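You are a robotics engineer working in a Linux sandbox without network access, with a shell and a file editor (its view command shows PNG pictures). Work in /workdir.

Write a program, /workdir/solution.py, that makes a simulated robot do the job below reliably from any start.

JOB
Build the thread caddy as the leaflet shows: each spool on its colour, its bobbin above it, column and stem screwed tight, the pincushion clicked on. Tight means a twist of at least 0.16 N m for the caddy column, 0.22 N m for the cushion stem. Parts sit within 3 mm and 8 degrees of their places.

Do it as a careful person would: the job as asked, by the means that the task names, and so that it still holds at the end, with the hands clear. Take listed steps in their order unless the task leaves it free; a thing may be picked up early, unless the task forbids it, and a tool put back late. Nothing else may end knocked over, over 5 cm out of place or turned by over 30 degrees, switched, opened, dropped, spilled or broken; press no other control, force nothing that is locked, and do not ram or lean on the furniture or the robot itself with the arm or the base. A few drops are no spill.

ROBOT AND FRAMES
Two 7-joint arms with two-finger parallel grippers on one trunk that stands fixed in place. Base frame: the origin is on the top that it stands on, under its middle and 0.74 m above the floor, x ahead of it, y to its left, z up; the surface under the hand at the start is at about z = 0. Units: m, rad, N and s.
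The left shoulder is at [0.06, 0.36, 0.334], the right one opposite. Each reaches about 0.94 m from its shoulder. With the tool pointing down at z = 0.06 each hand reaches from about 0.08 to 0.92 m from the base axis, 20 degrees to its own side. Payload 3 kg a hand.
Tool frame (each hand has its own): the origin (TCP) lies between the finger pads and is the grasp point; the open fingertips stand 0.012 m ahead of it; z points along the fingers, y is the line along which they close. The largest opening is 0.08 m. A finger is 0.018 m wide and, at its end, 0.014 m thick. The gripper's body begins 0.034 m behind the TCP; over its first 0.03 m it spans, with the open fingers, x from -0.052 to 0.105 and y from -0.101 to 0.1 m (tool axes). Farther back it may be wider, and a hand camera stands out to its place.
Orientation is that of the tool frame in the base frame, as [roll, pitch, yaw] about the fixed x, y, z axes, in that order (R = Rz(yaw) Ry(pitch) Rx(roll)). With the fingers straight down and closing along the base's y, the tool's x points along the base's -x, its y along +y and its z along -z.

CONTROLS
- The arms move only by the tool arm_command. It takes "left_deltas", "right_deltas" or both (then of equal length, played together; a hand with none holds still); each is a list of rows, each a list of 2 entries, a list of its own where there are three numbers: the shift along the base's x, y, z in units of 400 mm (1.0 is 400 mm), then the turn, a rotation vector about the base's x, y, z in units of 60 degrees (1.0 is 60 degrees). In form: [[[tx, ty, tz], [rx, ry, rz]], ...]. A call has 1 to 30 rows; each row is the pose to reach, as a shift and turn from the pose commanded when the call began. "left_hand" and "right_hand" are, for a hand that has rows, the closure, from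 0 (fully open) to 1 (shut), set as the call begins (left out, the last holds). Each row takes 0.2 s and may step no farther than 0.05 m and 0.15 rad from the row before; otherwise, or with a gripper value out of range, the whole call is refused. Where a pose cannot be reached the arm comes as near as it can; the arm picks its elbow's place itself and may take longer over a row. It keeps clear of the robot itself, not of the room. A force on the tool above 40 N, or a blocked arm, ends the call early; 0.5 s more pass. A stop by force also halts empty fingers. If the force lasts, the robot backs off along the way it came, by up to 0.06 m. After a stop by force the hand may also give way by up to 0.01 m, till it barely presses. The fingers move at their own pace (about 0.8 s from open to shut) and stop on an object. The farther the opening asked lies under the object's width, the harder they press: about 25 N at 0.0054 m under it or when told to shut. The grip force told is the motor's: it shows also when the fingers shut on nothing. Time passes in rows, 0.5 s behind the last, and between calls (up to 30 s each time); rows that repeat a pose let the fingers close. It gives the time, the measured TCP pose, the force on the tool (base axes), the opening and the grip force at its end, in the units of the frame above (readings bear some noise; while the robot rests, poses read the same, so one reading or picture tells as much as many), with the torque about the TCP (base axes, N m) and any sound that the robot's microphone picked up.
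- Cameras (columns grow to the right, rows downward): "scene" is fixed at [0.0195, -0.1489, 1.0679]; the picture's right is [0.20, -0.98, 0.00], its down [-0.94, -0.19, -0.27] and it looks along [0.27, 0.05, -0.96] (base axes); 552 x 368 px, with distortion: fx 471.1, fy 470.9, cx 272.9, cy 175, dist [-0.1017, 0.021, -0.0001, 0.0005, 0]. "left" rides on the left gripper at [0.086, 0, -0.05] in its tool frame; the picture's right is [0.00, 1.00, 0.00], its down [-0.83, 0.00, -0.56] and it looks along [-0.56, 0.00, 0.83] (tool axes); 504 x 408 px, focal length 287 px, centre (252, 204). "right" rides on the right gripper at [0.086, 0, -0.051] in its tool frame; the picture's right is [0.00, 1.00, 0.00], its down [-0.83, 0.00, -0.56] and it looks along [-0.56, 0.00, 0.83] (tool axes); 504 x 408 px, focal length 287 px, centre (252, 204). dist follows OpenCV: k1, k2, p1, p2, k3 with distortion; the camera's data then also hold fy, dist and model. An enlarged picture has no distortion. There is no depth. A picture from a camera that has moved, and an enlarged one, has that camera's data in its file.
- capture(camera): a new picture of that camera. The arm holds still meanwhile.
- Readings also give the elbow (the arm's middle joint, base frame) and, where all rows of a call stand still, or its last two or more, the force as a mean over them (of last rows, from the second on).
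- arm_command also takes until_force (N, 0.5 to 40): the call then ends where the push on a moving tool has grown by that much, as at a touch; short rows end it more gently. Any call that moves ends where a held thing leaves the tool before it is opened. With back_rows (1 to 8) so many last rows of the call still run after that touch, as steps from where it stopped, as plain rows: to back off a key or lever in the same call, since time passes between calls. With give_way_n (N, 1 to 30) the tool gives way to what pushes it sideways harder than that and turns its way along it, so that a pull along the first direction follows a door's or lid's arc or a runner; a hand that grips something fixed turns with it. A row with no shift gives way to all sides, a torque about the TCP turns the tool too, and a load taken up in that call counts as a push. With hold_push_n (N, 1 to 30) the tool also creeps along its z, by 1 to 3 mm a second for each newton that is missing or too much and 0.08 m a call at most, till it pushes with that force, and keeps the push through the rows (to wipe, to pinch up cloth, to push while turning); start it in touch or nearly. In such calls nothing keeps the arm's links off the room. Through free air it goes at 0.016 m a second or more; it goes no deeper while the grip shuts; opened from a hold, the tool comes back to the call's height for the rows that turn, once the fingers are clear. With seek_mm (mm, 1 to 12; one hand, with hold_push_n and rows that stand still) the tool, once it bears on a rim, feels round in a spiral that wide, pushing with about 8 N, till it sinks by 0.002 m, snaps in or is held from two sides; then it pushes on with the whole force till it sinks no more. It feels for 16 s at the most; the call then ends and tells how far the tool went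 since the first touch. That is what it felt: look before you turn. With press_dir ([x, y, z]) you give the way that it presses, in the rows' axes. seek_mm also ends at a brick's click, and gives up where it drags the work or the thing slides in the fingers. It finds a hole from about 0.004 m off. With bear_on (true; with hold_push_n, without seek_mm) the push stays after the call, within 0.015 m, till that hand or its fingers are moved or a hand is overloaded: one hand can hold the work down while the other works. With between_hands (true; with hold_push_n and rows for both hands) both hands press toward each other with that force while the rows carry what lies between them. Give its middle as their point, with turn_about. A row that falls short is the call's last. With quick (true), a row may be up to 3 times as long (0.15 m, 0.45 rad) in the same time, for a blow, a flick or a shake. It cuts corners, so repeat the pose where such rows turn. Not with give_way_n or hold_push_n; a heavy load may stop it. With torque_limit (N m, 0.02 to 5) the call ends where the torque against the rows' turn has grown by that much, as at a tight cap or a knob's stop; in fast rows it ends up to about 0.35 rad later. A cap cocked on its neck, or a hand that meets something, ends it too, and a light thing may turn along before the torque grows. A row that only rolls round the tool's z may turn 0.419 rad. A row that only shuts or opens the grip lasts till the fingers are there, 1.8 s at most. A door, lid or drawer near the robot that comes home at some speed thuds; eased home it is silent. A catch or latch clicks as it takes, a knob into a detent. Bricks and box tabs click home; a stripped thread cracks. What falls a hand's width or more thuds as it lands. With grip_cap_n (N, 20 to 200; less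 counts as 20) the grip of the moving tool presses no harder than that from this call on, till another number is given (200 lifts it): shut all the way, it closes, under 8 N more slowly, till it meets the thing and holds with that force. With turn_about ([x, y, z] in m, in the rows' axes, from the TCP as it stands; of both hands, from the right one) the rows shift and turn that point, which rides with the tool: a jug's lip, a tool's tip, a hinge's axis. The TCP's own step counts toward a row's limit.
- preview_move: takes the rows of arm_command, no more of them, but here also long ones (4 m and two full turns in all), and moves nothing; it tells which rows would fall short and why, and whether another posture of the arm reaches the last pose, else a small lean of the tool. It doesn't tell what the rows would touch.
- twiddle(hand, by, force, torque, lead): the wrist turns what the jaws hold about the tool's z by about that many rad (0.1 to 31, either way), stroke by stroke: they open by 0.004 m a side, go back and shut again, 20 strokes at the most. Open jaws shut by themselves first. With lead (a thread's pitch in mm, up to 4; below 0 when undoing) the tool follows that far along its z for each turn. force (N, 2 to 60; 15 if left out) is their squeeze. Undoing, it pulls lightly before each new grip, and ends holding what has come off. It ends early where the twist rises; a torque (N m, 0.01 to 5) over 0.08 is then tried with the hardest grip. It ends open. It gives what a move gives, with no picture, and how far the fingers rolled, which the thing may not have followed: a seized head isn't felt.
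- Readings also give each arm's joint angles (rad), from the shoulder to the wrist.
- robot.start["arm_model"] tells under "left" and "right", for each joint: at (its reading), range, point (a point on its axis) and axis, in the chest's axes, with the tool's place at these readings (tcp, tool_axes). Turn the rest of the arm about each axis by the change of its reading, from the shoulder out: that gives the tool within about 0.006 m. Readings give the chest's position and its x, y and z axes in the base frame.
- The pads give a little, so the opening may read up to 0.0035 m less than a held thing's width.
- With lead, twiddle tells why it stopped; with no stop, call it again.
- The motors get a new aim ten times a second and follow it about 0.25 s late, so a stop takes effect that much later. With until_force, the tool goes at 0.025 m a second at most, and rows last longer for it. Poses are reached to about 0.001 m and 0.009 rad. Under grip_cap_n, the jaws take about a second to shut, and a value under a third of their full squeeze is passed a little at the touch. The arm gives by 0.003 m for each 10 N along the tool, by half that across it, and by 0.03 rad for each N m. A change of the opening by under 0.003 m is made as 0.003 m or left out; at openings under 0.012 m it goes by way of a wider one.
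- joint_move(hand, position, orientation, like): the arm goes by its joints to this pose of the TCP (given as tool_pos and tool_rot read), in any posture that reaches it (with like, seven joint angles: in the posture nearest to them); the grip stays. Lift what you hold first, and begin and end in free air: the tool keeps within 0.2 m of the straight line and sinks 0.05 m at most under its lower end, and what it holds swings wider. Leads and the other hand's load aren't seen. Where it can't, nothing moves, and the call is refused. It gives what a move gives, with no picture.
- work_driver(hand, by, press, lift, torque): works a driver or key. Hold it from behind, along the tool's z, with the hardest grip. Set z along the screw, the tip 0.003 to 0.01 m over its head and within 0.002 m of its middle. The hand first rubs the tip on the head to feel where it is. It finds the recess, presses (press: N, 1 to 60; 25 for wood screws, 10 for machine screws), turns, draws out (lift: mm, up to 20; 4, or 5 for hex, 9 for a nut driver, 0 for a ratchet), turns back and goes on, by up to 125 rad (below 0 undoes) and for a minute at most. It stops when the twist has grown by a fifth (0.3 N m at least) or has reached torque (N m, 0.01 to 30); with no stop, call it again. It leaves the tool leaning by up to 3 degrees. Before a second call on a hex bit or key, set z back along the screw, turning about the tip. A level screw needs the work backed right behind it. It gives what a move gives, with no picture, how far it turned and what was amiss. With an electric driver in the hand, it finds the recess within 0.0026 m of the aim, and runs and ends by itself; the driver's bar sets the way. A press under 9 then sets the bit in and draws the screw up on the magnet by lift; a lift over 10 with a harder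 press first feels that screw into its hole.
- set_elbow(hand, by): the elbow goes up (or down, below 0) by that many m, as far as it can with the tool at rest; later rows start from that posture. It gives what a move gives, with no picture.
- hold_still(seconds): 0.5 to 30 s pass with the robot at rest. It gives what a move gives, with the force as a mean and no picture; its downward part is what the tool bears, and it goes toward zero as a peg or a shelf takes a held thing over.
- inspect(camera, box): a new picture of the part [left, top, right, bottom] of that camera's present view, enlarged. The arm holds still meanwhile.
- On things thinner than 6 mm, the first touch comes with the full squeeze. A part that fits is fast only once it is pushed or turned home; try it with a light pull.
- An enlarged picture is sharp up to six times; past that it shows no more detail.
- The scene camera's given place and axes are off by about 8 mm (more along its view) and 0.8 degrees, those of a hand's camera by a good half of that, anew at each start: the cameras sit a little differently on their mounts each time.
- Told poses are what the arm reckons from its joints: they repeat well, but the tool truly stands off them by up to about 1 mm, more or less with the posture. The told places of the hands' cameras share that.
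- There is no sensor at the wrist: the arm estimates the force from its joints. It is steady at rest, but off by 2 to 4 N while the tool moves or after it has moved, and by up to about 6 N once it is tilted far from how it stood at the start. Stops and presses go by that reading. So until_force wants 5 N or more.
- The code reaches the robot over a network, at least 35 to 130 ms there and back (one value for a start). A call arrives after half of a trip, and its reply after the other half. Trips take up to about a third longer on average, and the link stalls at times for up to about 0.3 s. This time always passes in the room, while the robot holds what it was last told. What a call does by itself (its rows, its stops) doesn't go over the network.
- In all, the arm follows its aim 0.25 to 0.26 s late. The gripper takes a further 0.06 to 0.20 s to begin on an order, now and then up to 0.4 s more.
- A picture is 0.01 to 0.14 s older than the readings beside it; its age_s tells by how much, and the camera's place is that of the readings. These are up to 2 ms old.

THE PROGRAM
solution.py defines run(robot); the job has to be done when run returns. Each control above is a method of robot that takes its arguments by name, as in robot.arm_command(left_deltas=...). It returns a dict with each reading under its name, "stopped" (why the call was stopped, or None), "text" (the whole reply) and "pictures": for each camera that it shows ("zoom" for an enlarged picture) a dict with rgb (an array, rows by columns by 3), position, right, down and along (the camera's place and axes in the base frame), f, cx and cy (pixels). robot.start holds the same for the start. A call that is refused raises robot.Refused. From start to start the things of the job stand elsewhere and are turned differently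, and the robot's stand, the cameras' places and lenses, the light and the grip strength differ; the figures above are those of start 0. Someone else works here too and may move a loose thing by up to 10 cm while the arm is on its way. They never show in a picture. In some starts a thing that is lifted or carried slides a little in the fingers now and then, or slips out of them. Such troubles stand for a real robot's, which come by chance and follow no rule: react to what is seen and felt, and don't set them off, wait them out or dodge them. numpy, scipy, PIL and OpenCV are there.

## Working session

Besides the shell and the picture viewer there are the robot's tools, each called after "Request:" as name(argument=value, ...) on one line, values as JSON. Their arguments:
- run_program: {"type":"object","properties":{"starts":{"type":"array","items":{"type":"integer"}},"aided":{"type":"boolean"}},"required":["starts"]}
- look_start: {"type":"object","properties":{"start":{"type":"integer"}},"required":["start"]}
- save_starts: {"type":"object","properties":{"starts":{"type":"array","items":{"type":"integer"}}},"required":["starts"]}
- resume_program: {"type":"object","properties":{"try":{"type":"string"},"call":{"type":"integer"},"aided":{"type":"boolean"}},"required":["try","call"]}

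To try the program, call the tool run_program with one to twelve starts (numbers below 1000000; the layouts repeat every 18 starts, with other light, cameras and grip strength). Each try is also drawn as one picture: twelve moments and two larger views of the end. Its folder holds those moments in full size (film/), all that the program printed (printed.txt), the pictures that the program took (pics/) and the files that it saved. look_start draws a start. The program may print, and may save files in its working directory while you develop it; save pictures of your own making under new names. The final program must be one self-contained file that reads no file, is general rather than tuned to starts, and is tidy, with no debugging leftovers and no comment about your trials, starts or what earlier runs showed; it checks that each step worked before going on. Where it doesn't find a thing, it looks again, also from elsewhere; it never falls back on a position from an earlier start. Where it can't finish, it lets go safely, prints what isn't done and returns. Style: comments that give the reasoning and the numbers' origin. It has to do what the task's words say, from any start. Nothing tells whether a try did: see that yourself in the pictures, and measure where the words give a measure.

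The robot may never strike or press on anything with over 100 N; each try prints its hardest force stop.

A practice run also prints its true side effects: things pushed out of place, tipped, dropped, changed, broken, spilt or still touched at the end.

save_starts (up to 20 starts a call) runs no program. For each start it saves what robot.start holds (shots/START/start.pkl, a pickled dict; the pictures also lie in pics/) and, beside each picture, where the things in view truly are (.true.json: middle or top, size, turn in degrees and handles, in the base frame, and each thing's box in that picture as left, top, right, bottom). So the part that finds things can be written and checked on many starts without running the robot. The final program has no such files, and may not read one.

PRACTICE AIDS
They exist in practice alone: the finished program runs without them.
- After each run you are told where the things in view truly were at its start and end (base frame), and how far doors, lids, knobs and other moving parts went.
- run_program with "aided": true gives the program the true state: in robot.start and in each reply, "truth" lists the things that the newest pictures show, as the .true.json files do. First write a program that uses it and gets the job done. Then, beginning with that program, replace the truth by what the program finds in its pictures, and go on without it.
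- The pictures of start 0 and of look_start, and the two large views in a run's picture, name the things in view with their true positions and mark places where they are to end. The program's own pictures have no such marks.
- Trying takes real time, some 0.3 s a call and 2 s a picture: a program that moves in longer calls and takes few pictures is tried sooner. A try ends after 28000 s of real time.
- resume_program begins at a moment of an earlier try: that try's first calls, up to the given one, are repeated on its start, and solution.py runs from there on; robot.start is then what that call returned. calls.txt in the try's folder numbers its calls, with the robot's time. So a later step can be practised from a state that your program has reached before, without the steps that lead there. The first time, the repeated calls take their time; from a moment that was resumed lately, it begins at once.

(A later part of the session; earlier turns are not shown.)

```bash
cd /workdir; md5sum solution.py; wc -l src/*; cat src/00_head.py src/10_shapes.py src/20_view.py
```

```text
147bc5ca87f425a14848ee92cfb3b4b6  solution.py
   143 src/00_head.py
   205 src/10_shapes.py
   182 src/20_view.py
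   170 src/30_find.py
   135 src/40_chain.py
   185 src/50_scene.py
   284 src/60_arm.py
   322 src/70_plan.py
   134 src/75_look.py
   359 src/80_job.py
  2119 total
"""Builds the thread caddy in the leaflet's order: column, five spools, their
bobbins, tier, stem, three spools, their bobbins, pincushion.

All parts are turned shapes, so one tool measures them all: the edges of a
part's model are fitted to an enlarged picture of a hand camera. A held part and
the pin that it goes on are measured by the same camera from the same place, so
the errors of the camera's mount and of the arm's reckoning cancel.
"""
import copy
import itertools
from contextlib import contextmanager, suppress
from dataclasses import dataclass, replace

import cv2
import numpy as np
from scipy.optimize import least_squares, linear_sum_assignment
from scipy.spatial.distance import cdist
from scipy.spatial.transform import Rotation

MM = 0.001
X, Y, Z = np.eye(3)
CORNERS = np.array(list(itertools.product((0, 1), repeat=3)))
HANDS = ("left", "right")


class Setback(Exception):
    """A step did not work out; the table is looked over and the step planned anew."""


class Detour(Setback):
    """A setback that disturbed nothing, so that planning anew is enough."""


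# ---------------------------------------------------------------- geometry

def spin(axis, angle):
    """Rotation matrix about a unit axis; one for each angle if given many."""
    k = np.array([[0, -axis[2], axis[1]], [axis[2], 0, -axis[0]], [-axis[1], axis[0], 0]])
    a = np.asarray(angle, float)[..., None, None]
    return np.eye(3) + np.sin(a) * k + (1 - np.cos(a)) * (k @ k)


def turn(vector):
    return Rotation.from_rotvec(vector).as_matrix()


def rotvec(matrix):
    return Rotation.from_matrix(matrix).as_rotvec()


def apply(matrix, vector):
    return (matrix @ np.asarray(vector)[..., None])[..., 0]


def flip(matrix):
    return np.swapaxes(matrix, -1, -2)


def dot(a, b):
    return np.einsum("...i,...i->...", a, b)


def norm(v):
    return np.sqrt(dot(v, v))


def unit(v):
    return v / np.maximum(norm(v), 1e-12)[..., None]


def wrap(angle):
    return (angle + np.pi) % (2 * np.pi) - np.pi


def bearing(v):
    return np.arctan2(v[1], v[0])


def toward(angle):
    return np.array([np.cos(angle), np.sin(angle), 0.0])


def at_height(point, z):
    return np.array([point[0], point[1], z])


def shortest_turn(a, b):
    """The least rotation that takes unit vector a to unit vector b."""
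    axis = np.cross(a, b)
    if norm(axis) < 1e-9:
        axis = np.cross(a, X if abs(a[0]) < 0.9 else Y)
    return spin(unit(axis), np.arccos(np.clip(a @ b, -1, 1)))


class Pose:
    """A place p and axes R (columns); a * b is b as seen from a's parent frame."""

    def __init__(self, p, R=None):
        self.p = np.array(p, float)
        self.R = np.eye(3) if R is None else np.array(R, float)

    def __mul__(self, other):
        return Pose(self.p + self.R @ other.p, self.R @ other.R)

    def __call__(self, points):
        return np.asarray(points) @ self.R.T + self.p

    def inverse(self):
        return Pose(-self.R.T @ self.p, self.R.T)

    def local(self, points):
        return (np.asarray(points) - self.p) @ self.R

    def shifted(self, by):
        return Pose(self.p + by, self.R)

    def nudged(self, six):
        """Shifted and turned about its own origin, in the parent's axes."""
        return Pose(self.p + six[:3], turn(six[3:]) @ self.R)

    def way_to(self, other):
        """The shift and turn that nudge it into the other pose."""
        return np.r_[other.p - self.p, rotvec(other.R @ self.R.T)]

    @property
    def axis(self):
        return self.R[:, 2]

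    @property
    def lean(self):
        return np.arccos(np.clip(self.R[2, 2], -1, 1))

    @property
    def lies(self):
        return abs(self.R[2, 2]) < 0.9


def hand_axes(heading, pitch=0.0):
    """Fingers down, the hand camera facing the heading; a positive pitch tips
    the fingers that way too, which lowers the camera."""
    return spin(Z, heading) @ spin(Y, np.pi - pitch)


# ---------------------------------------------------------------- the parts

class Solid:
    """A turned piece. The profile is (radius, height) in mm from the bottom up; rings are its sharp
    edges and colour borders; `at` is its axis in the part; bore is the radius of a hole right through it."""

    def __init__(self, profile, rings=(), at=(0, 0, 0), bore=0):
        self.r, self.h = np.array(profile, float).T * MM
        self.at, self.bore = np.array(at, float), bore * MM
        # Other corners of the profile show only where they form the outline.
        closed = np.array([(0, profile[0][1]), *profile, (0, profile[-1][1])], float)
        faces = np.diff(closed, axis=0)[:, ::-1] * [1, -1]
        self.circles = [(np.array(ring) * MM, None) for ring in rings] + [
            (np.array(corner) * MM, faces[i:i + 2]) for i, corner in enumerate(profile) if i and corner not in rings]

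    def moved(self, to):
        twin = copy.copy(self)
        twin.at = to
        return twin

    def edges(self, eye, step):
        """Points and tangents of its rings and of its outline as seen from eye."""
        eye = eye - self.at
        points, tangents = [], []
        for (r, h), faces in self.circles:
            a = np.linspace(0, 2 * np.pi, max(12, int(2 * np.pi * r / step)), endpoint=False)
            if faces is not None:
                facing = faces @ np.array([eye[0] * np.cos(a) + eye[1] * np.sin(a) - r, eye[2] - h + 0 * a])
                a = a[facing[0] * facing[1] < 0]
            points.append(np.c_[r * np.cos(a), r * np.sin(a), h + 0 * a])
            tangents.append(np.c_[-np.sin(a), np.cos(a), 0 * a])
        for r0, h0, r1, h1 in zip(self.r, self.h, self.r[1:], self.h[1:]):
            if h1 - h0 < 2 * MM:
                continue
            # A cone's outline lies where its normal is square to the line of sight.
            cosine = (r0 + (r1 - r0) / (h1 - h0) * (eye[2] - h0)) / max(norm(eye[:2]), 1e-6)
            if abs(cosine) < 1:
                n = max(1, int(np.hypot(h1 - h0, r1 - r0) / step))
                for a in bearing(eye) + np.arccos(cosine) * np.array([-1, 1]):
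                    line = (r1 - r0) * toward(a) + (h1 - h0) * Z
                    points.append(r0 * toward(a) + h0 * Z + np.outer((np.arange(n) + 0.5) / n, line))
                    tangents.append(np.tile(unit(line), (n, 1)))
        return np.vstack(points) + self.at, np.vstack(tangents)

    def hides(self, points, eye, grow):
        """Which points it covers from eye. A line of sight can enter it only
        next to a profile height or where it passes closest to the axis."""
        points = points - self.at
        ray = eye - self.at - points
        rise = np.where(np.abs(ray[:, 2:]) < 1e-6, 1e-6, ray[:, 2:])
        levels = np.r_[self.h - 0.2 * MM, self.h + 0.2 * MM]
        closest = -dot(points[:, :2], ray[:, :2]) / np.maximum(dot(ray[:, :2], ray[:, :2]), 1e-12)
        t = np.clip(np.c_[(levels - points[:, 2:]) / rise, closest], 0.002, 1)
        q = points[:, None] + t[..., None] * ray[:, None]
        out = norm(q[..., :2])
        inside = out < np.interp(q[..., 2], self.h, self.r) + grow
        if self.bore:  # seen from its end, it shows its tilt only by the far rim of its hole
            inside &= out[:, [len(self.h), len(self.h) - 1]].max(1, keepdims=True) > self.bore - grow
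        return np.any(inside & (q[..., 2] > self.h[0] + 0.1 * MM) & (q[..., 2] < self.h[-1] - 0.1 * MM), 1)

    def skin(self, step):
        """Points all over its surface."""
        r, h = np.r_[0, self.r, 0], np.r_[self.h[0], self.h, self.h[-1]]
        profile = np.vstack([np.linspace(a, b, int(norm(b - a) / step) + 1, endpoint=False)
                             for a, b in zip(np.c_[r, h], np.c_[r, h][1:])])
        return np.vstack([circle(r, h, int(2 * np.pi * r / step) + 1) for r, h in profile]) + self.at


class Rim:
    """A tray's rim, 270 by 250 mm, 12 mm high and 4 mm wide."""
    half, h = np.array([0.135, 0.125]), np.array([0.0, 0.012])
    r = half

    def sides(self, step, inset, end):
        points, tangents = [], []
        for axis, sign in itertools.product((0, 1), (-1, 1)):
            along = np.arange(end - self.half[1 - axis], self.half[1 - axis] - end, step)
            points.append(np.outer(along, np.eye(3)[1 - axis]) + sign * (self.half[axis] - inset) * np.eye(3)[axis])
            tangents.append(np.tile(np.eye(3)[1 - axis], (len(along), 1)))
        return np.vstack(points) + self.h[1] * Z, np.vstack(tangents)

    def edges(self, eye, step):
        return self.sides(step, 0, 0.015)

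    def hides(self, points, eye, grow):
        return np.zeros(len(points), bool)

    def skin(self, step):
        """3 mm lower than it is, for the fingertips may rest on it to take a bobbin out of a corner."""
        return np.vstack([self.sides(step, inset, 0)[0] for inset in (0, 4 * MM)]) - 3 * MM * Z


def circle(radius, height, n=16):
    a = np.linspace(0, 2 * np.pi, n, endpoint=False)
    return np.c_[radius * np.cos(a), radius * np.sin(a), np.full(n, height)]


def peg(at):
    return Solid([(2.5, 0), (2.5, 66), (1.3, 68)], [(12.5, 0)], at)


def peg_circle(colours, radius, z):
    """The pegs go round anticlockwise in this order, the first at the part's -x."""
    return {c: radius * toward(np.pi + 2 * np.pi * i / len(colours)) + z * Z for i, c in enumerate(colours)}


# Sizes were measured by triangulation with calibrated hand cameras. The order
# of the colours is the leaflet's, and so is blue above red.
BASE_TOP, COLUMN_TOP, TIER_TOP, HUB_TOP, CUSHION_SEAT = 0.022, 0.088, 0.010, 0.026, 0.0795
PEG_LENGTH, SPOOL_LENGTH = 0.068, 0.050
LOWER = peg_circle(("red", "orange", "yellow", "green", "teal"), 0.053, BASE_TOP)
UPPER = peg_circle(("blue", "purple", "pink"), 0.045, TIER_TOP)

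SHAPES = {
    "spool": [Solid([(14.5, 0), (14.5, 3), (12.5, 5), (14, 6), (14, 44), (12.5, 45), (14.5, 47), (14.5, 50)],
                    [(3, 0), (14.5, 0), (14.5, 3), (14, 6), (14, 44), (14.5, 47), (14.5, 50), (3, 50)], bore=3)],
    "bobbin": [Solid([(10.25, 0), (10.25, 1), (9.55, 1), (9.55, 10.7), (10.25, 10.7), (10.25, 11.7)],
                     [(3, 0), (10.25, 0), (10.25, 1), (9.55, 1), (10.25, 10.7), (10.25, 11.7), (3, 11.7)], bore=3)],
    "column": [Solid([(15.5, 0), (15.5, 9), (11.7, 16), (13.4, 30), (13.4, 52), (11.7, 74), (15.2, 80),
                      (15.2, 88), (3.9, 88), (3.9, 120), (2.6, 122)],
                     [(15.5, 0), (15.2, 80), (15.2, 88), (3.9, 88), (2.6, 122)])],
    "stem": [Solid([(14, 0), (14, 9), (10.5, 15), (12.3, 26), (12.3, 55), (10.7, 63), (24, 72), (24, 78),
                    (6, 78), (6, 84), (4.2, 86)], [(14, 0), (24, 72), (24, 78), (6, 78), (4.2, 86)])],
    "cushion": [Solid([(23, 0), (23, 9), (22, 9), (24.7, 16), (23.6, 23), (18.5, 30), (11.5, 33), (1, 34)],
                      [(23, 0), (23, 9), (22, 9)])],
    "tier": [Solid([(64, 0), (64, 8), (62, 10), (14, 10), (14, 26)], [(64, 0), (64, 8), (14, 26), (4.25, 26)]),
             *map(peg, UPPER.values())],
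    "base": [Solid([(78, 0), (78, 12), (74, 15), (74, 20), (72, 22), (4, 22), (4, 30), (2.8, 31)],
                   [(78, 12), (74, 15), (72, 22), (2.8, 31)]), *map(peg, LOWER.values())],
    "tray": [Rim()],
}
# The height (mm) of the outline by which each is known from above.
FACES = {"spool": 50, "bobbin": 11.7, "column": 88, "stem": 78, "cushion": 16, "tier": 9, "base": 21, "tray": 12}
# Each colour's hue and the scatter of that (degrees), and its saturation, as measured with the trays taken as white.
COLOURS = {"red": (-1, 3, 0.52), "orange": (22, 5, 0.52), "yellow": (46, 5, 0.52), "green": (112, 9, 0.33),
           "teal": (181, 6, 0.42), "blue": (225, 5, 0.40), "purple": (272, 10, 0.33), "pink": (338, 15, 0.25)}


class Part:
    """A thing on the table. It belongs at `seat` on its anchor, over a pin that
    stands `pin` high above that seat."""

    def __init__(self, kind, colour=None, anchor=None, seat=None, pin=None):
        self.kind, self.colour, self.anchor, self.seat, self.pin = kind, colour, anchor, seat, pin
        self.name = f"{colour} {kind}" if colour else kind
        self.solids = SHAPES[kind]
        self.radius, self.length = self.solids[0].r.max(), self.solids[0].h[-1]
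        self.face, self.middle = FACES[kind] * MM, self.length / 2 * Z
        self.skin = np.vstack([s.skin(5 * MM) for s in self.solids])
        self.pose = None  # middle of its underside, z along its axis; None while lost or held
        self.fitted = False
        self.tint = None  # its colour as seen when it was found

    @property
    def home(self):
        return self.anchor.pose * Pose(self.seat)

    @property
    def on_pin(self):
        return self.pose is not None and self.anchor.fitted and self.apart(self.pose, self.home) < 7 * MM

    @property
    def keyed(self):
        """Whether a turn about its own axis shows: it has pegs."""
        return len(self.solids) > 1

    def rests_on(self, piece):
        return self is piece or (self.anchor is not None and self.anchor.rests_on(piece))

    def apart(self, a, b):
        """How far apart two of its poses are."""
        points = self.skin if self.keyed else np.outer((0, self.length), Z)
        return norm(a(points) - b(points)).max()

    def at(self, pose):
        twin = copy.copy(self)
        twin.pose = pose
        return twin

    def hides(self, points, eye, pose, grow):
        points, eye = pose.local(points), pose.local(eye)
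        return np.any([s.hides(points, eye, grow) for s in self.solids], 0)

    def covers(self, point, margin=0.0):
        """Whether the point lies over or under it, or within the margin of that."""
        ends = self.pose(np.outer(np.linspace(0, self.length, 9), Z))
        return norm((ends - point)[:, :2]).min() < self.radius + margin

    def edges(self, pose, eye, step):
        """Its visible edge points and their tangents, in its own axes."""
        points, tangents = map(np.vstack, zip(*[s.edges(pose.local(eye), step) for s in self.solids]))
        seen = ~self.hides(pose(points), eye, pose, -0.15 * MM)
        return points[seen], tangents[seen]


def finger_boxes(gap):
    """The two fingers as boxes (low and high corner) in tool axes: pad, then the wider shank."""
    boxes = []
    for y0, y1, z0, z1, x in ((0, 0.015, -0.008, 0.012, 0.009), (0.008, 0.027, -0.04, -0.007, 0.011)):
        for side in (-1, 1):
            low, high = sorted((side * (gap / 2 + y0), side * (gap / 2 + y1)))
            boxes.append(((-x, low, z0), (x, high, z1)))
    return np.array(boxes)


# ---------------------------------------------------------------- measuring in pictures

class View:
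    """A picture with the camera's pose, corrected by the hand's calibrated mount."""

    def __init__(self, picture, hand, tool, gap, mount):
        self.rgb, self.hand, self.tool, self.gap = picture["rgb"], hand, tool, gap
        self.f = picture["f"]
        self.centre = np.array([picture["cx"], picture["cy"]]) - 0.5  # pixel i is centred on i + 0.5
        self.size = np.array(self.rgb.shape[1::-1])
        axes = Rotation.from_matrix(np.c_[picture["right"], picture["down"], picture["along"]]).as_matrix()
        self.told = Pose(picture["position"], axes)
        self.set_mount(mount)
        # On a log scale an edge is as strong in shade as in the light.
        self.log = cv2.GaussianBlur(np.log(self.rgb.astype(np.float32) + 25), (0, 0), 1.0)
        self._field = None

    def set_mount(self, mount):
        self.camera = self.told * Pose(mount[:3], turn(mount[3:]))
        self.eye = self.camera.p

    def project(self, points):
        q = self.camera.local(points)
        return self.centre + self.f * q[..., :2] / np.maximum(q[..., 2:], 1e-3)

    def ray(self, pixel):
        q = (np.asarray(pixel, float) - self.centre) / self.f
        return unit(np.concatenate([q, np.ones_like(q[..., :1])], -1) @ self.camera.R.T)

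    def on_level(self, pixel, z):
        ray = self.ray(pixel)
        return self.eye + ray * (z - self.eye[2]) / np.minimum(ray[..., 2:], -1e-3)

    def pixel_size(self, points):
        return np.maximum(self.camera.local(points)[..., 2], 1e-3) / self.f

    def shows(self, points, others=()):
        """Which points lie in the picture and are covered by neither a finger nor one of the others."""
        pixel = self.project(points)
        seen = np.all((pixel > 4) & (pixel < self.size - 5), -1) & (self.camera.local(points)[..., 2] > 0.02)
        eye = self.tool.local(self.eye)
        ray = self.tool.local(points) - eye + 1e-9
        for low, high in finger_boxes(self.gap):
            a, b = (low - 1.5 * MM - eye) / ray, (high + 1.5 * MM - eye) / ray
            enter, leave = np.minimum(a, b).max(-1), np.maximum(a, b).min(-1)
            seen &= (enter > leave) | (enter > 1)
        for other in others:
            seen[seen] = ~other.hides(points[seen], self.eye, other.pose, 0.8 * MM)
        return seen

    def colours(self, points):
        return sample(self.rgb, self.project(points)).astype(float)

    @property
    def field(self):
        if self._field is None:
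            self._field = edge_field(self.log)
        return self._field


def sample(image, pixels):
    """Bilinear samples at an array of pixel places (column, row) of any shape."""
    flat = np.asarray(pixels, np.float32).reshape(-1, 2)
    width = int(np.sqrt(len(flat))) + 1  # remap takes no more than 32767 rows or columns
    rows = np.pad(flat, ((0, width - len(flat) % width), (0, 0))).reshape(-1, width, 2)
    out = cv2.remap(image, rows, None, cv2.INTER_LINEAR, borderMode=cv2.BORDER_REPLICATE)
    return out.reshape(-1, *image.shape[2:])[:len(flat)].reshape(*np.shape(pixels)[:-1], *image.shape[2:])


def edge_field(log):
    """Each pixel's edge direction as a doubled angle, of length 1 at a clear edge
    and 0 on a plain face. Texture averages out in it and contrast does not count."""
    gx, gy = (cv2.Sobel(log, -1, *order, ksize=3, scale=1 / 8) for order in ((1, 0), (0, 1)))
    xx, xy, yy = dot(gx, gx), dot(gx, gy), dot(gy, gy)
    return np.dstack([xx - yy, 2 * xy]) / (xx + yy + 0.025 ** 2)[..., None]


def doubled(normals):
    return np.stack([normals[..., 0] ** 2 - normals[..., 1] ** 2, 2 * normals[..., 0] * normals[..., 1]], -1)


def outline(view, part, pose, others=()):
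    """The part's edges that the view shows: points in the part, pixels, normals in the picture."""
    step = max(0.4 * MM, 3 * view.pixel_size(pose(np.outer((0, part.length), Z))).min())
    points, tangents = part.edges(pose, view.eye, step)
    seen = view.shows(pose(points), others)
    points, tangents = points[seen], tangents[seen]
    pixels = view.project(pose(points))
    along = unit(view.project(pose(points + 0.1 * MM * tangents)) - pixels)
    return points, pixels, along[:, ::-1] * [1, -1]


def agreement(view, part, pose, others=()):
    """How well the picture's edges bear out this pose: near 0 by chance, 0.5 to 0.9 if right."""
    _, pixels, normals = outline(view, part, pose, others)
    return dot(sample(view.field, pixels), doubled(normals)).mean() if len(pixels) >= 12 else 0.0


def evidence(view, part, pose, shifts, others):
    """For each shift of the pose, the agreement above chance summed along the outline.
    Unlike the mean, it does not favour a pose that hides its faint edges."""
    points, pixels, normals = outline(view, part, pose, others)
    once = np.unique(np.round(pixels / 4), axis=0, return_index=True)[1]
    pixels = view.project(pose(points[once]) + shifts[:, None])
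    return (dot(sample(view.field, pixels), doubled(normals[once])) - 0.2).sum(1)


def match(view, part, pose, window, others=()):
    """For each model point the nearest clear edge along its normal, within the window (m)."""
    points, pixels, normals = outline(view, part, pose, others)
    if not len(points):
        return points, pixels, normals
    reach = max(2.0, window / view.pixel_size(pose(points.mean(0))))
    offsets = np.arange(-np.ceil(reach) - 1, np.ceil(reach) + 1.1, 0.5)
    across = pixels[:, None] + offsets[:, None] * normals[:, None]
    along = normals[:, None, ::-1] * [1, -1]
    profile = sum(sample(view.log, across + k * along) for k in (-1, 0, 1)) / 3
    slope = norm(profile[:, 2:] - profile[:, :-2])
    before, here, after = slope[:, :-2], slope[:, 1:-1], slope[:, 2:]
    offsets = offsets[2:-2]
    merit = (here >= before) * (here > after) * here / (here + 0.04) * np.exp(-0.7 * (offsets / reach) ** 2)
    row, best = np.arange(len(points)), merit.argmax(1)
    a, b, c = before[row, best], here[row, best], after[row, best]
    found = offsets[best] + 0.25 * (a - c) / np.minimum(a - 2 * b + c, -1e-9)
    good = merit[row, best] > 0.22
    return points[good], (pixels + found[:, None] * normals)[good], normals[good]


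def misses(view, pose, matches):
    """Distances (m) between the model's edges and the picture's."""
    points, pixels, normals = matches
    return dot(view.project(pose(points)) - pixels, normals) * view.pixel_size(pose(points))


def fit(views, part, guess, spread, others=(), prior=None, axes=np.eye(3), window=1.5 * MM):
    """Refines a pose until the model's edges lie on the pictures'. spread gives,
    in the given axes, how far each shift and turn may be expected from prior."""
    prior = prior or guess
    scale = np.kron(np.eye(2), axes) * np.asarray(spread)
    pose = guess
    for width in np.geomspace(window, 0.4 * MM, 5):
        found = [match(v, part, pose, width, others) for v in views]
        count = sum(len(m[0]) for m in found)
        if count < 10:
            break
        for _ in range(3):
            error = np.concatenate([misses(v, pose, m) for v, m in zip(views, found)])
            slopes = np.array([np.concatenate([misses(v, pose.nudged(1e-5 * e), m) for v, m in zip(views, found)])
                               - error for e in np.eye(6)]).T / 1e-5
            # Neighbouring points err alike, so all together count as 30 of 0.1 mm each.
            weight = 30 / count / (0.1 * MM) ** 2 / (1 + (error / (0.3 * width)) ** 2) ** 2
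            off, J = prior.way_to(pose), slopes @ scale
            normal = J.T @ (weight[:, None] * J) + np.eye(6)
            pose = prior.nudged(scale @ np.linalg.solve(normal, J.T @ (weight * (slopes @ off - error))))
    return pose


def measure(view, part, expected, guesses, shifts, spread, others=(), axes=np.eye(3)):
    """The pose that the picture bears out best. Edges lie so close together that a fit can
    lock on the wrong ones, so it starts from the likeliest of all guesses and shifts."""
    rated = []
    for guess in guesses:
        merits = evidence(view, part, guess, shifts, others)
        rated.append((merits.max(), guess.shifted(shifts[merits.argmax()])))
    starts = [expected, *(pose for _, pose in sorted(rated, key=lambda r: -r[0])[:4])]
    poses = [fit([view], part, start, spread, others, expected, axes, 0.8 * MM) for start in starts]
    # Seen from its side or end, a bobbin's rings coincide; the sum would reward a tilt that parts them.
    merits = [agreement(view, part, pose) if part.kind == "bobbin" and not others
              else evidence(view, part, pose, np.zeros((1, 3)), others)[0] for pose in poses]
    # In a close call, nothing has moved. Within 10 degrees of its axis a spool hardly shows its tilt,
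    # and a wrong one that doubles the flange's edge can gain a fifth.
    end_on = part.kind == "spool" and unit(view.eye - expected(part.middle)) @ expected.axis > 0.985
    merits[0] *= 1.33 if end_on else 1.04
    return poses[np.argmax(merits)]


def lattice(reach, *steps):
    """All shifts that are whole numbers of these step vectors, each out to the reach."""
    counts = [np.arange(-(reach // norm(step)), reach // norm(step) + 1) for step in steps]
    return np.stack(np.meshgrid(*counts), -1).reshape(-1, len(steps)) @ np.array(steps)
```

```bash
cd /workdir; cat src/30_find.py src/40_chain.py
```

```text
# ---------------------------------------------------------------- finding things

def search(view, part, rests):
    """Hints (score, pose) where the part may rest in one of these attitudes, the best
    first. The picture is laid flat on the level of the part's top outline, where that
    outline has the same shape everywhere, and is correlated with it."""
    level = rests[0](part.middle if rests[0].lies else part.face * Z)[2]
    height = view.eye[2] - level
    size = max(0.5 * MM, 0.9 * height / view.f, part.radius / 45)
    corners = view.on_level(CORNERS[:4, 1:] * view.size, level)[:, :2]
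    low = np.maximum(corners.min(0), view.eye[:2] - 1.4 * height)
    shape = ((np.minimum(corners.max(0), view.eye[:2] + 1.4 * height) - low) / size).astype(int)
    if shape.min() < 8:
        return []
    lens = np.array([[view.f, 0, view.centre[0]], [0, view.f, view.centre[1]], [0, 0, 1]])
    warp = lens @ view.camera.R.T @ np.c_[size * X, size * Y, np.r_[low, level] - view.eye]
    smooth = cv2.GaussianBlur(view.log, (0, 0), max(0.1, 0.5 * size * view.f / height - 0.4))
    flat = cv2.warpPerspective(smooth, warp, tuple(shape), flags=cv2.INTER_LINEAR | cv2.WARP_INVERSE_MAP,
                               borderValue=(np.nan,) * 3)
    field, scores = np.nan_to_num(edge_field(flat)), []
    for rest in rests:
        points, tangents = part.edges(rest, 10 * Z, size / 2)
        on_level = np.abs(rest(points)[:, 2] - level) < 3.5 * MM
        points, tangents = rest(points[on_level])[:, :2], unit((tangents[on_level] @ rest.R.T)[:, :2])
        n = int(np.abs(points).max() / size) + 2
        cell = np.round(points / size).astype(int) + n
        stencil = np.zeros((2 * n + 1, 2 * n + 1, 2), np.float32)
        np.add.at(stencil, (cell[:, 1], cell[:, 0]), -doubled(tangents) / len(points))
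        scores.append(cv2.matchTemplate(np.pad(field, ((n, n), (n, n), (0, 0))), stencil, cv2.TM_CCORR))
    best, which = np.max(scores, 0), np.argmax(scores, 0)
    apart = np.ones((int(part.radius / size) | 1,) * 2)
    peaks = np.argwhere((best == cv2.dilate(best, apart)) & (best > 0.2))
    if rests[0].lies:
        # Rims and the wood's grain have straight sides too, but no body between them that is unlike both neighbours.
        across = np.array([np.cross(Z, rest.axis)[:2] for rest in rests])
        beside = 1.9 * part.radius / size * across[which[tuple(peaks.T)]]
        body, *sides = sample(cv2.blur(np.nan_to_num(flat), (5, 5)), [peaks[:, ::-1] + k * beside for k in (0, -1, 1)])
        peaks = peaks[norm(sides - body).min(0) > 0.35]
    peaks = peaks[np.argsort(-best[tuple(peaks.T)])[:60]]
    return [(best[i, j], rests[which[i, j]].shifted(np.r_[low + size * np.array([j, i]), 0])) for i, j in peaks]


def support(views, part, pose, others):
    """The agreement of the better half of the views that show enough of the part."""
    scores = np.array([agreement(v, part, pose, others) for v in views])
    scores = np.sort(scores[scores != 0])[::-1]
    return scores[:len(scores) // 2 + 1].mean() if len(scores) else 0.0


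def confirm(views, part, pose, others):
    """Refines a rough pose in all the views that show it; gives its support and the pose."""
    showing = [v for v in views if v.shows(pose(part.middle)[None])[0]]
    near = [o for o in others if norm(o.pose.p - pose.p) < 0.2]
    pose = fit(showing, part, pose, [4 * MM, 4 * MM, 2 * MM, 0, 0, 0.15], near, window=3 * MM)
    return support(showing, part, pose, near), pose


def find(views, part, rests, others, count=1, possible=lambda point: True):
    """The best borne-out poses (support, pose) of things of this shape, at possible places clear of the others."""
    def hints(view):
        for score, pose in search(view, part, rests):
            middle = pose(part.middle)
            if possible(middle) and not any(o.covers(middle) for o in others):
                if not pose.lies or view.shows(middle[None], others)[0]:
                    yield score, pose

    clusters, likeliest = [], [hint for view in views for hint in itertools.islice(hints(view), 2 * count + 4)]
    for score, pose in sorted(likeliest, key=lambda hint: -hint[0]):
        near = [c for c in clusters if norm(c[1](part.middle) - pose(part.middle)) < part.radius / 2]
        if near:
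            near[0][0] += score
        else:
            clusters.append([score, pose])
    found = []
    for _, pose in sorted(clusters, key=lambda c: -c[0])[:count + 5]:
        found.append(confirm(views, part, pose, others))
    found.sort(key=lambda f: -f[0])
    middles = [pose(part.middle) for _, pose in found]
    return [f for i, f in enumerate(found) if all(norm(middles[i] - m) > part.radius for m in middles[:i])][:count]


def upright(yaws=(0,), z=0.002):
    return [Pose(z * Z, spin(Z, yaw)) for yaw in yaws]


def standing(part):
    return upright(np.radians(np.arange(0, 120, 8)) if part.keyed else (0,))


def fallen(part):
    """The ways in which it can lie on its side. It rests on its two widest
    rings, so the stem's cap lifts its axis by 8 degrees."""
    if part.kind in ("tier", "cushion"):
        return []
    slope, yaws = (0.14 if part.kind == "stem" else 0.0), np.radians(np.arange(0, 180 if part.colour else 360, 10))
    poses = [Pose(0 * Z, spin(Z, yaw) @ spin(Y, np.pi / 2 - slope)) for yaw in yaws]
    return [resting(part, pose.shifted(-pose(part.middle)), 0.002) for pose in poses]


def resting(part, pose, level):
    return pose.shifted((level - pose(part.skin)[:, 2].min()) * Z)


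def tint(views, whites, points, normals, others=()):
    """The median colour at points of a surface, from the views that face them well enough; or None. It is
    taken against each camera's white and scaled so that brightness drops out. Overexposed pixels are a last resort."""
    rgb, sound = [np.zeros((0, 3))], []
    for view in views:
        facing = points[dot(unit(view.eye - points), normals) > 0.3]
        colours = view.colours(facing[view.shows(facing, others)])
        rgb.append(colours / whites[view.hand])
        sound.extend(colours.max(1) < 250)
    rgb = np.vstack(rgb)[sound] if sum(sound) >= 8 else np.vstack(rgb)
    return np.median(rgb / (rgb.max(1, keepdims=True) + 1), 0) if len(rgb) else None


def thread_tint(views, whites, part, others):
    """A spool shows its colour only on its side; a bobbin's ends have it too."""
    heights = (0.5,) if part.kind == "bobbin" else (0.32, 0.44, 0.56, 0.68)
    points = np.vstack([circle(part.radius - 0.6 * MM, h * part.length) for h in heights])
    normals = unit(points * [1, 1, 0])
    if part.kind == "bobbin":
        points = np.vstack([points, *(circle(6.7 * MM, h, 16) for h in (0, part.length))])
        normals = np.vstack([normals, np.repeat([-Z, Z], 16, 0)])
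    return tint(views, whites, part.pose(points), normals @ part.pose.R.T, others)


def unlike(rgb, colour):
    """How unlike a tint is to a colour, in squared scatters; sheen scatters the saturation by 0.08.
    It is capped at 7 scatters, so that one stray tint can't shift others to their neighbours' names."""
    if rgb is None:
        return 0.0
    chroma, (hue, scatter, saturation) = rgb @ np.exp(2j * np.pi / 3 * np.arange(3)), COLOURS[colour]
    off = (np.angle(chroma, deg=True) - hue + 180) % 360 - 180
    return min(np.hypot(off / scatter, (abs(chroma) - saturation) / 0.08), 7) ** 2


def by_dots(views, whites, pose, pegs):
    """A base or tier fits its outline at several turns; the dots' colours tell the right one."""
    tints = [tint(views, whites, pose(at + circle(8 * MM, 0)), Z) for at in pegs.values()]
    misfit = [sum(map(unlike, tints[k:] + tints[:k], pegs)) for k in range(len(pegs))]
    return pose * Pose(0 * Z, spin(Z, 2 * np.pi * np.argmin(misfit) / len(pegs)))


def calibrate(views, base):
    """The error of a hand camera's mount, from its pictures of the base: the shift
    and turn for which they all show the base in one place. Also gives that place."""
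    sightings = []
    for view in views:
        for score, pose in search(view, base, [Pose(0 * Z, base.pose.R)])[:1]:
            if score > 0.45 and norm(pose.p - base.pose.p) < 0.04:
                pose = fit([view], base, pose, [0.01, 0.01, 0.01, 0.02, 0.02, 0.05], window=3 * MM)
                if agreement(view, base, pose) > 0.55:
                    sightings.append((view, match(view, base, pose, 0.5 * MM)))

    def errors(x):
        # A view is good to a thousandth of its distance; the task gives the mounts' errors as 5 mm and 0.5 degrees.
        pose = base.pose.nudged(np.r_[x[6:9], 0, 0, x[9]])
        for view, _ in sightings:
            view.set_mount(x[:6])
        seen = [misses(view, pose, m) * np.sqrt(6 / len(m[0])) / (0.001 * norm(view.told.p - base.pose.p))
                for view, m in sightings]
        return np.concatenate([*seen, x[:3] / (5 * MM), x[3:6] / 0.009, [pose.p[2] / (0.5 * MM)]])

    x = least_squares(errors, np.zeros(10), x_scale=1e-3).x
    for view in views:
        view.set_mount(x[:6])
    return x[:6], base.pose.nudged(np.r_[x[6:9], 0, 0, x[9]])


# ---------------------------------------------------------------- the arms' shape and reach

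def angle_about(axis, a, b):
    return np.arctan2(dot(np.cross(a, b), axis), dot(a, b) - dot(a, axis) * dot(b, axis))


def two_turns(k1, k2, a, b, branch):
    """Angles for which spin(k1) spin(k2) a = b (Paden and Kahan's second problem)."""
    c, n = k1 @ k2, np.cross(k1, k2)
    u = (dot(b, k1) - c * dot(a, k2)) / (1 - c * c)
    v = (dot(a, k2) - c * dot(b, k1)) / (1 - c * c)
    w = branch * np.sqrt((dot(a, a) - u * u - v * v - 2 * u * v * c) / (n @ n))
    between = u[..., None] * k1 + v[..., None] * k2 + w[..., None] * n
    return angle_about(k1, between, b), angle_about(k2, a, between)


class Chain:
    """An arm's kinematics, from the joint axes that robot.start tells."""

    def __init__(self, start, hand):
        model, chest = start["arm_model"][hand], np.array(start["chest position"])
        self.at = np.array(model["at"])
        self.low, self.high = np.array(model["range"]).T
        self.points, self.axes = np.array(model["point"]) + chest, unit(np.array(model["axis"]))
        self.tool = Pose(model["tcp"] + chest, Rotation.from_matrix(np.array(model["tool_axes"]).T).as_matrix())
        self.shoulder = self.points[1]
        self.inward = -np.sign(self.shoulder[1])  # the arms are mirror images of each other

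    def forward(self, q):
        """TCP, tool axes and joint points for one posture or many."""
        R, t, joints = np.eye(3), np.zeros(q.shape[:-1] + (3,)), []
        for i in range(7):
            joints.append(apply(R, self.points[i]) + t)
            R = R @ spin(self.axes[i], q[..., i] - self.at[i])
            t = joints[-1] - apply(R, self.points[i])
        return apply(R, self.tool.p) + t, R @ self.tool.R, np.stack(joints, -2)

    def pose(self, q):
        return Pose(*self.forward(q)[:2])

    def postures(self, pose):
        """All postures for a tool pose. Once the last joint is chosen, the wrist's
        place fixes the elbow angle and the other joints follow in closed form."""
        last, wrist_branch, shoulder_branch = (
            g.ravel() for g in np.meshgrid(np.linspace(self.low[6], self.high[6], 200), [1, -1], [1, -1]))
        S, E, W, F = self.points[[1, 3, 5, 6]]
        k = self.axes
        R7 = pose.R @ self.tool.R.T
        R6 = R7 @ spin(k[6], self.at[6] - last)
        wrist = pose.p + R7 @ (F - self.tool.p) + apply(R6, W - F)
        a, b = S - E, W - E
        bend = angle_about(k[3], a, b)
        with np.errstate(invalid="ignore"):
            d4 = np.sign(bend) * np.arccos((a @ a + b @ b - norm(wrist - S) ** 2) / (2 * norm(a) * norm(b))) - bend
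            R4 = spin(k[3], d4)
            d5, d6 = two_turns(k[4], k[5], apply(flip(R6), S - wrist), apply(flip(R4), a) - b, wrist_branch)
            R3 = R6 @ flip(R4 @ spin(k[4], d5) @ spin(k[5], d6))
            d1, d2 = two_turns(k[0], k[1], k[2], apply(R3, k[2]), shoulder_branch)
            d3 = angle_about(k[2], k[3], apply(flip(spin(k[0], d1) @ spin(k[1], d2)) @ R3, k[3]))
        middle = (self.low + self.high) / 2
        q = middle + wrap(np.c_[d1, d2, d3, d4, d5, d6, last - self.at[6]] + self.at - middle)
        return q[self.slack(q) > 0.06]

    def slack(self, q):
        return np.minimum(q - self.low, self.high - q).min(-1)

    def strain(self, q):
        """0 for a relaxed posture: elbow up, wrist not rolled over, joints off their stops."""
        near_stop = np.clip(0.3 - np.minimum(q - self.low, self.high - q), 0, None)
        return 0.5 * q[..., 2] ** 2 + 0.2 * q[..., 4] ** 2 + 40 * (near_stop ** 2).sum(-1)

    def follow(self, q, pose):
        """The posture for the pose that is nearest to q; None if the arm would have to swing round."""
        postures = self.postures(pose)
        apart = norm(postures - q)
        return postures[apart.argmin()] if len(postures) and apart.min() < 1.2 else None

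    def balls(self, q):
        """The links as balls (x, y, z, radius): the first seven are shoulder and upper
        arm, then come elbow, forearm and wrist. The joints' housings stand out sideways."""
        _, R, joints = self.forward(q)
        S, knuckle, E, W, F = joints[[1, 2, 3, 5, 6]]
        across, turned = [], np.eye(3)
        for axis, angle in zip(self.axes, q - self.at):
            across.append(turned @ axis)
            turned = turned @ spin(axis, angle)
        limbs = ((S - 0.072 * across[1], S + 0.072 * across[1], 0.058, 3),
                 (0.75 * S + 0.25 * knuckle, knuckle, 0.06, 4),
                 (E - 0.055 * across[3], E + 0.055 * across[3], 0.058, 2),
                 (E, W + 0.078 * self.inward * across[5], 0.053, 7),
                 (0.5 * (E + W), W, 0.05, 4),
                 (F - 0.107 * R[:, 2], F, 0.048, 3))
        return np.array([(*(a + (b - a) * k / (n - 1)), r) for a, b, r, n in limbs for k in range(n)])


# The hand in tool axes, measured in side views: palm, the box on its back,
# the slanted camera in two steps, its bar and the wrist's flange with its handle.
HAND_BOXES = np.array([[(-0.020, -0.101, -0.105), (0.020, 0.101, -0.034)],
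                       [(-0.052, -0.016, -0.085), (-0.020, 0.016, -0.045)],
                       [(0.072, -0.020, -0.085), (0.108, 0.020, -0.058)],
                       [(0.072, -0.020, -0.058), (0.099, 0.020, -0.050)],
                       [(0.020, -0.008, -0.100), (0.080, 0.008, -0.064)],
                       [(-0.045, -0.105, -0.160), (0.045, 0.105, -0.100)]])
AMPLE = 0.04  # more room than this makes no difference


def hand_boxes(gap):
    return np.vstack([HAND_BOXES, finger_boxes(gap)])


def lowest(tool, boxes):
    return (tool.p[2] + np.where(CORNERS, boxes[:, 1:], boxes[:, :1]) @ tool.R[2]).min()


def clearance(tool, boxes, balls, floor=-1.0):
    """Least distance, up to AMPLE, from boxes in tool axes to the balls and the floor."""
    bottom = lowest(tool, boxes)
    balls = balls[balls[:, 2] + balls[:, 3] > bottom - AMPLE]
    centres = np.ascontiguousarray(tool.local(balls[:, :3]).T, np.float32)
    middle, half = boxes.mean(1).astype(np.float32), ((boxes[:, 1] - boxes[:, 0]) / 2).astype(np.float32)
    outside = np.maximum(np.abs(centres - middle[..., None]) - half[..., None], 0)
    distance = np.sqrt(np.einsum("bin,bin->bn", outside, outside).min(0)) - balls[:, 3]
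    return min(bottom - floor, distance.min(initial=AMPLE))


def gap_between(a, b):
    """Least distance, up to AMPLE, between two sets of balls."""
    b = b[b[:, 2] + b[:, 3] > (a[:, 2] - a[:, 3]).min() - AMPLE]
    return (cdist(a[:, :3], b[:, :3]) - a[:, 3:] - b[:, 3]).min(initial=AMPLE)


def as_balls(points, radius=0.0):
    return np.c_[points, np.full(len(points), radius)]
```

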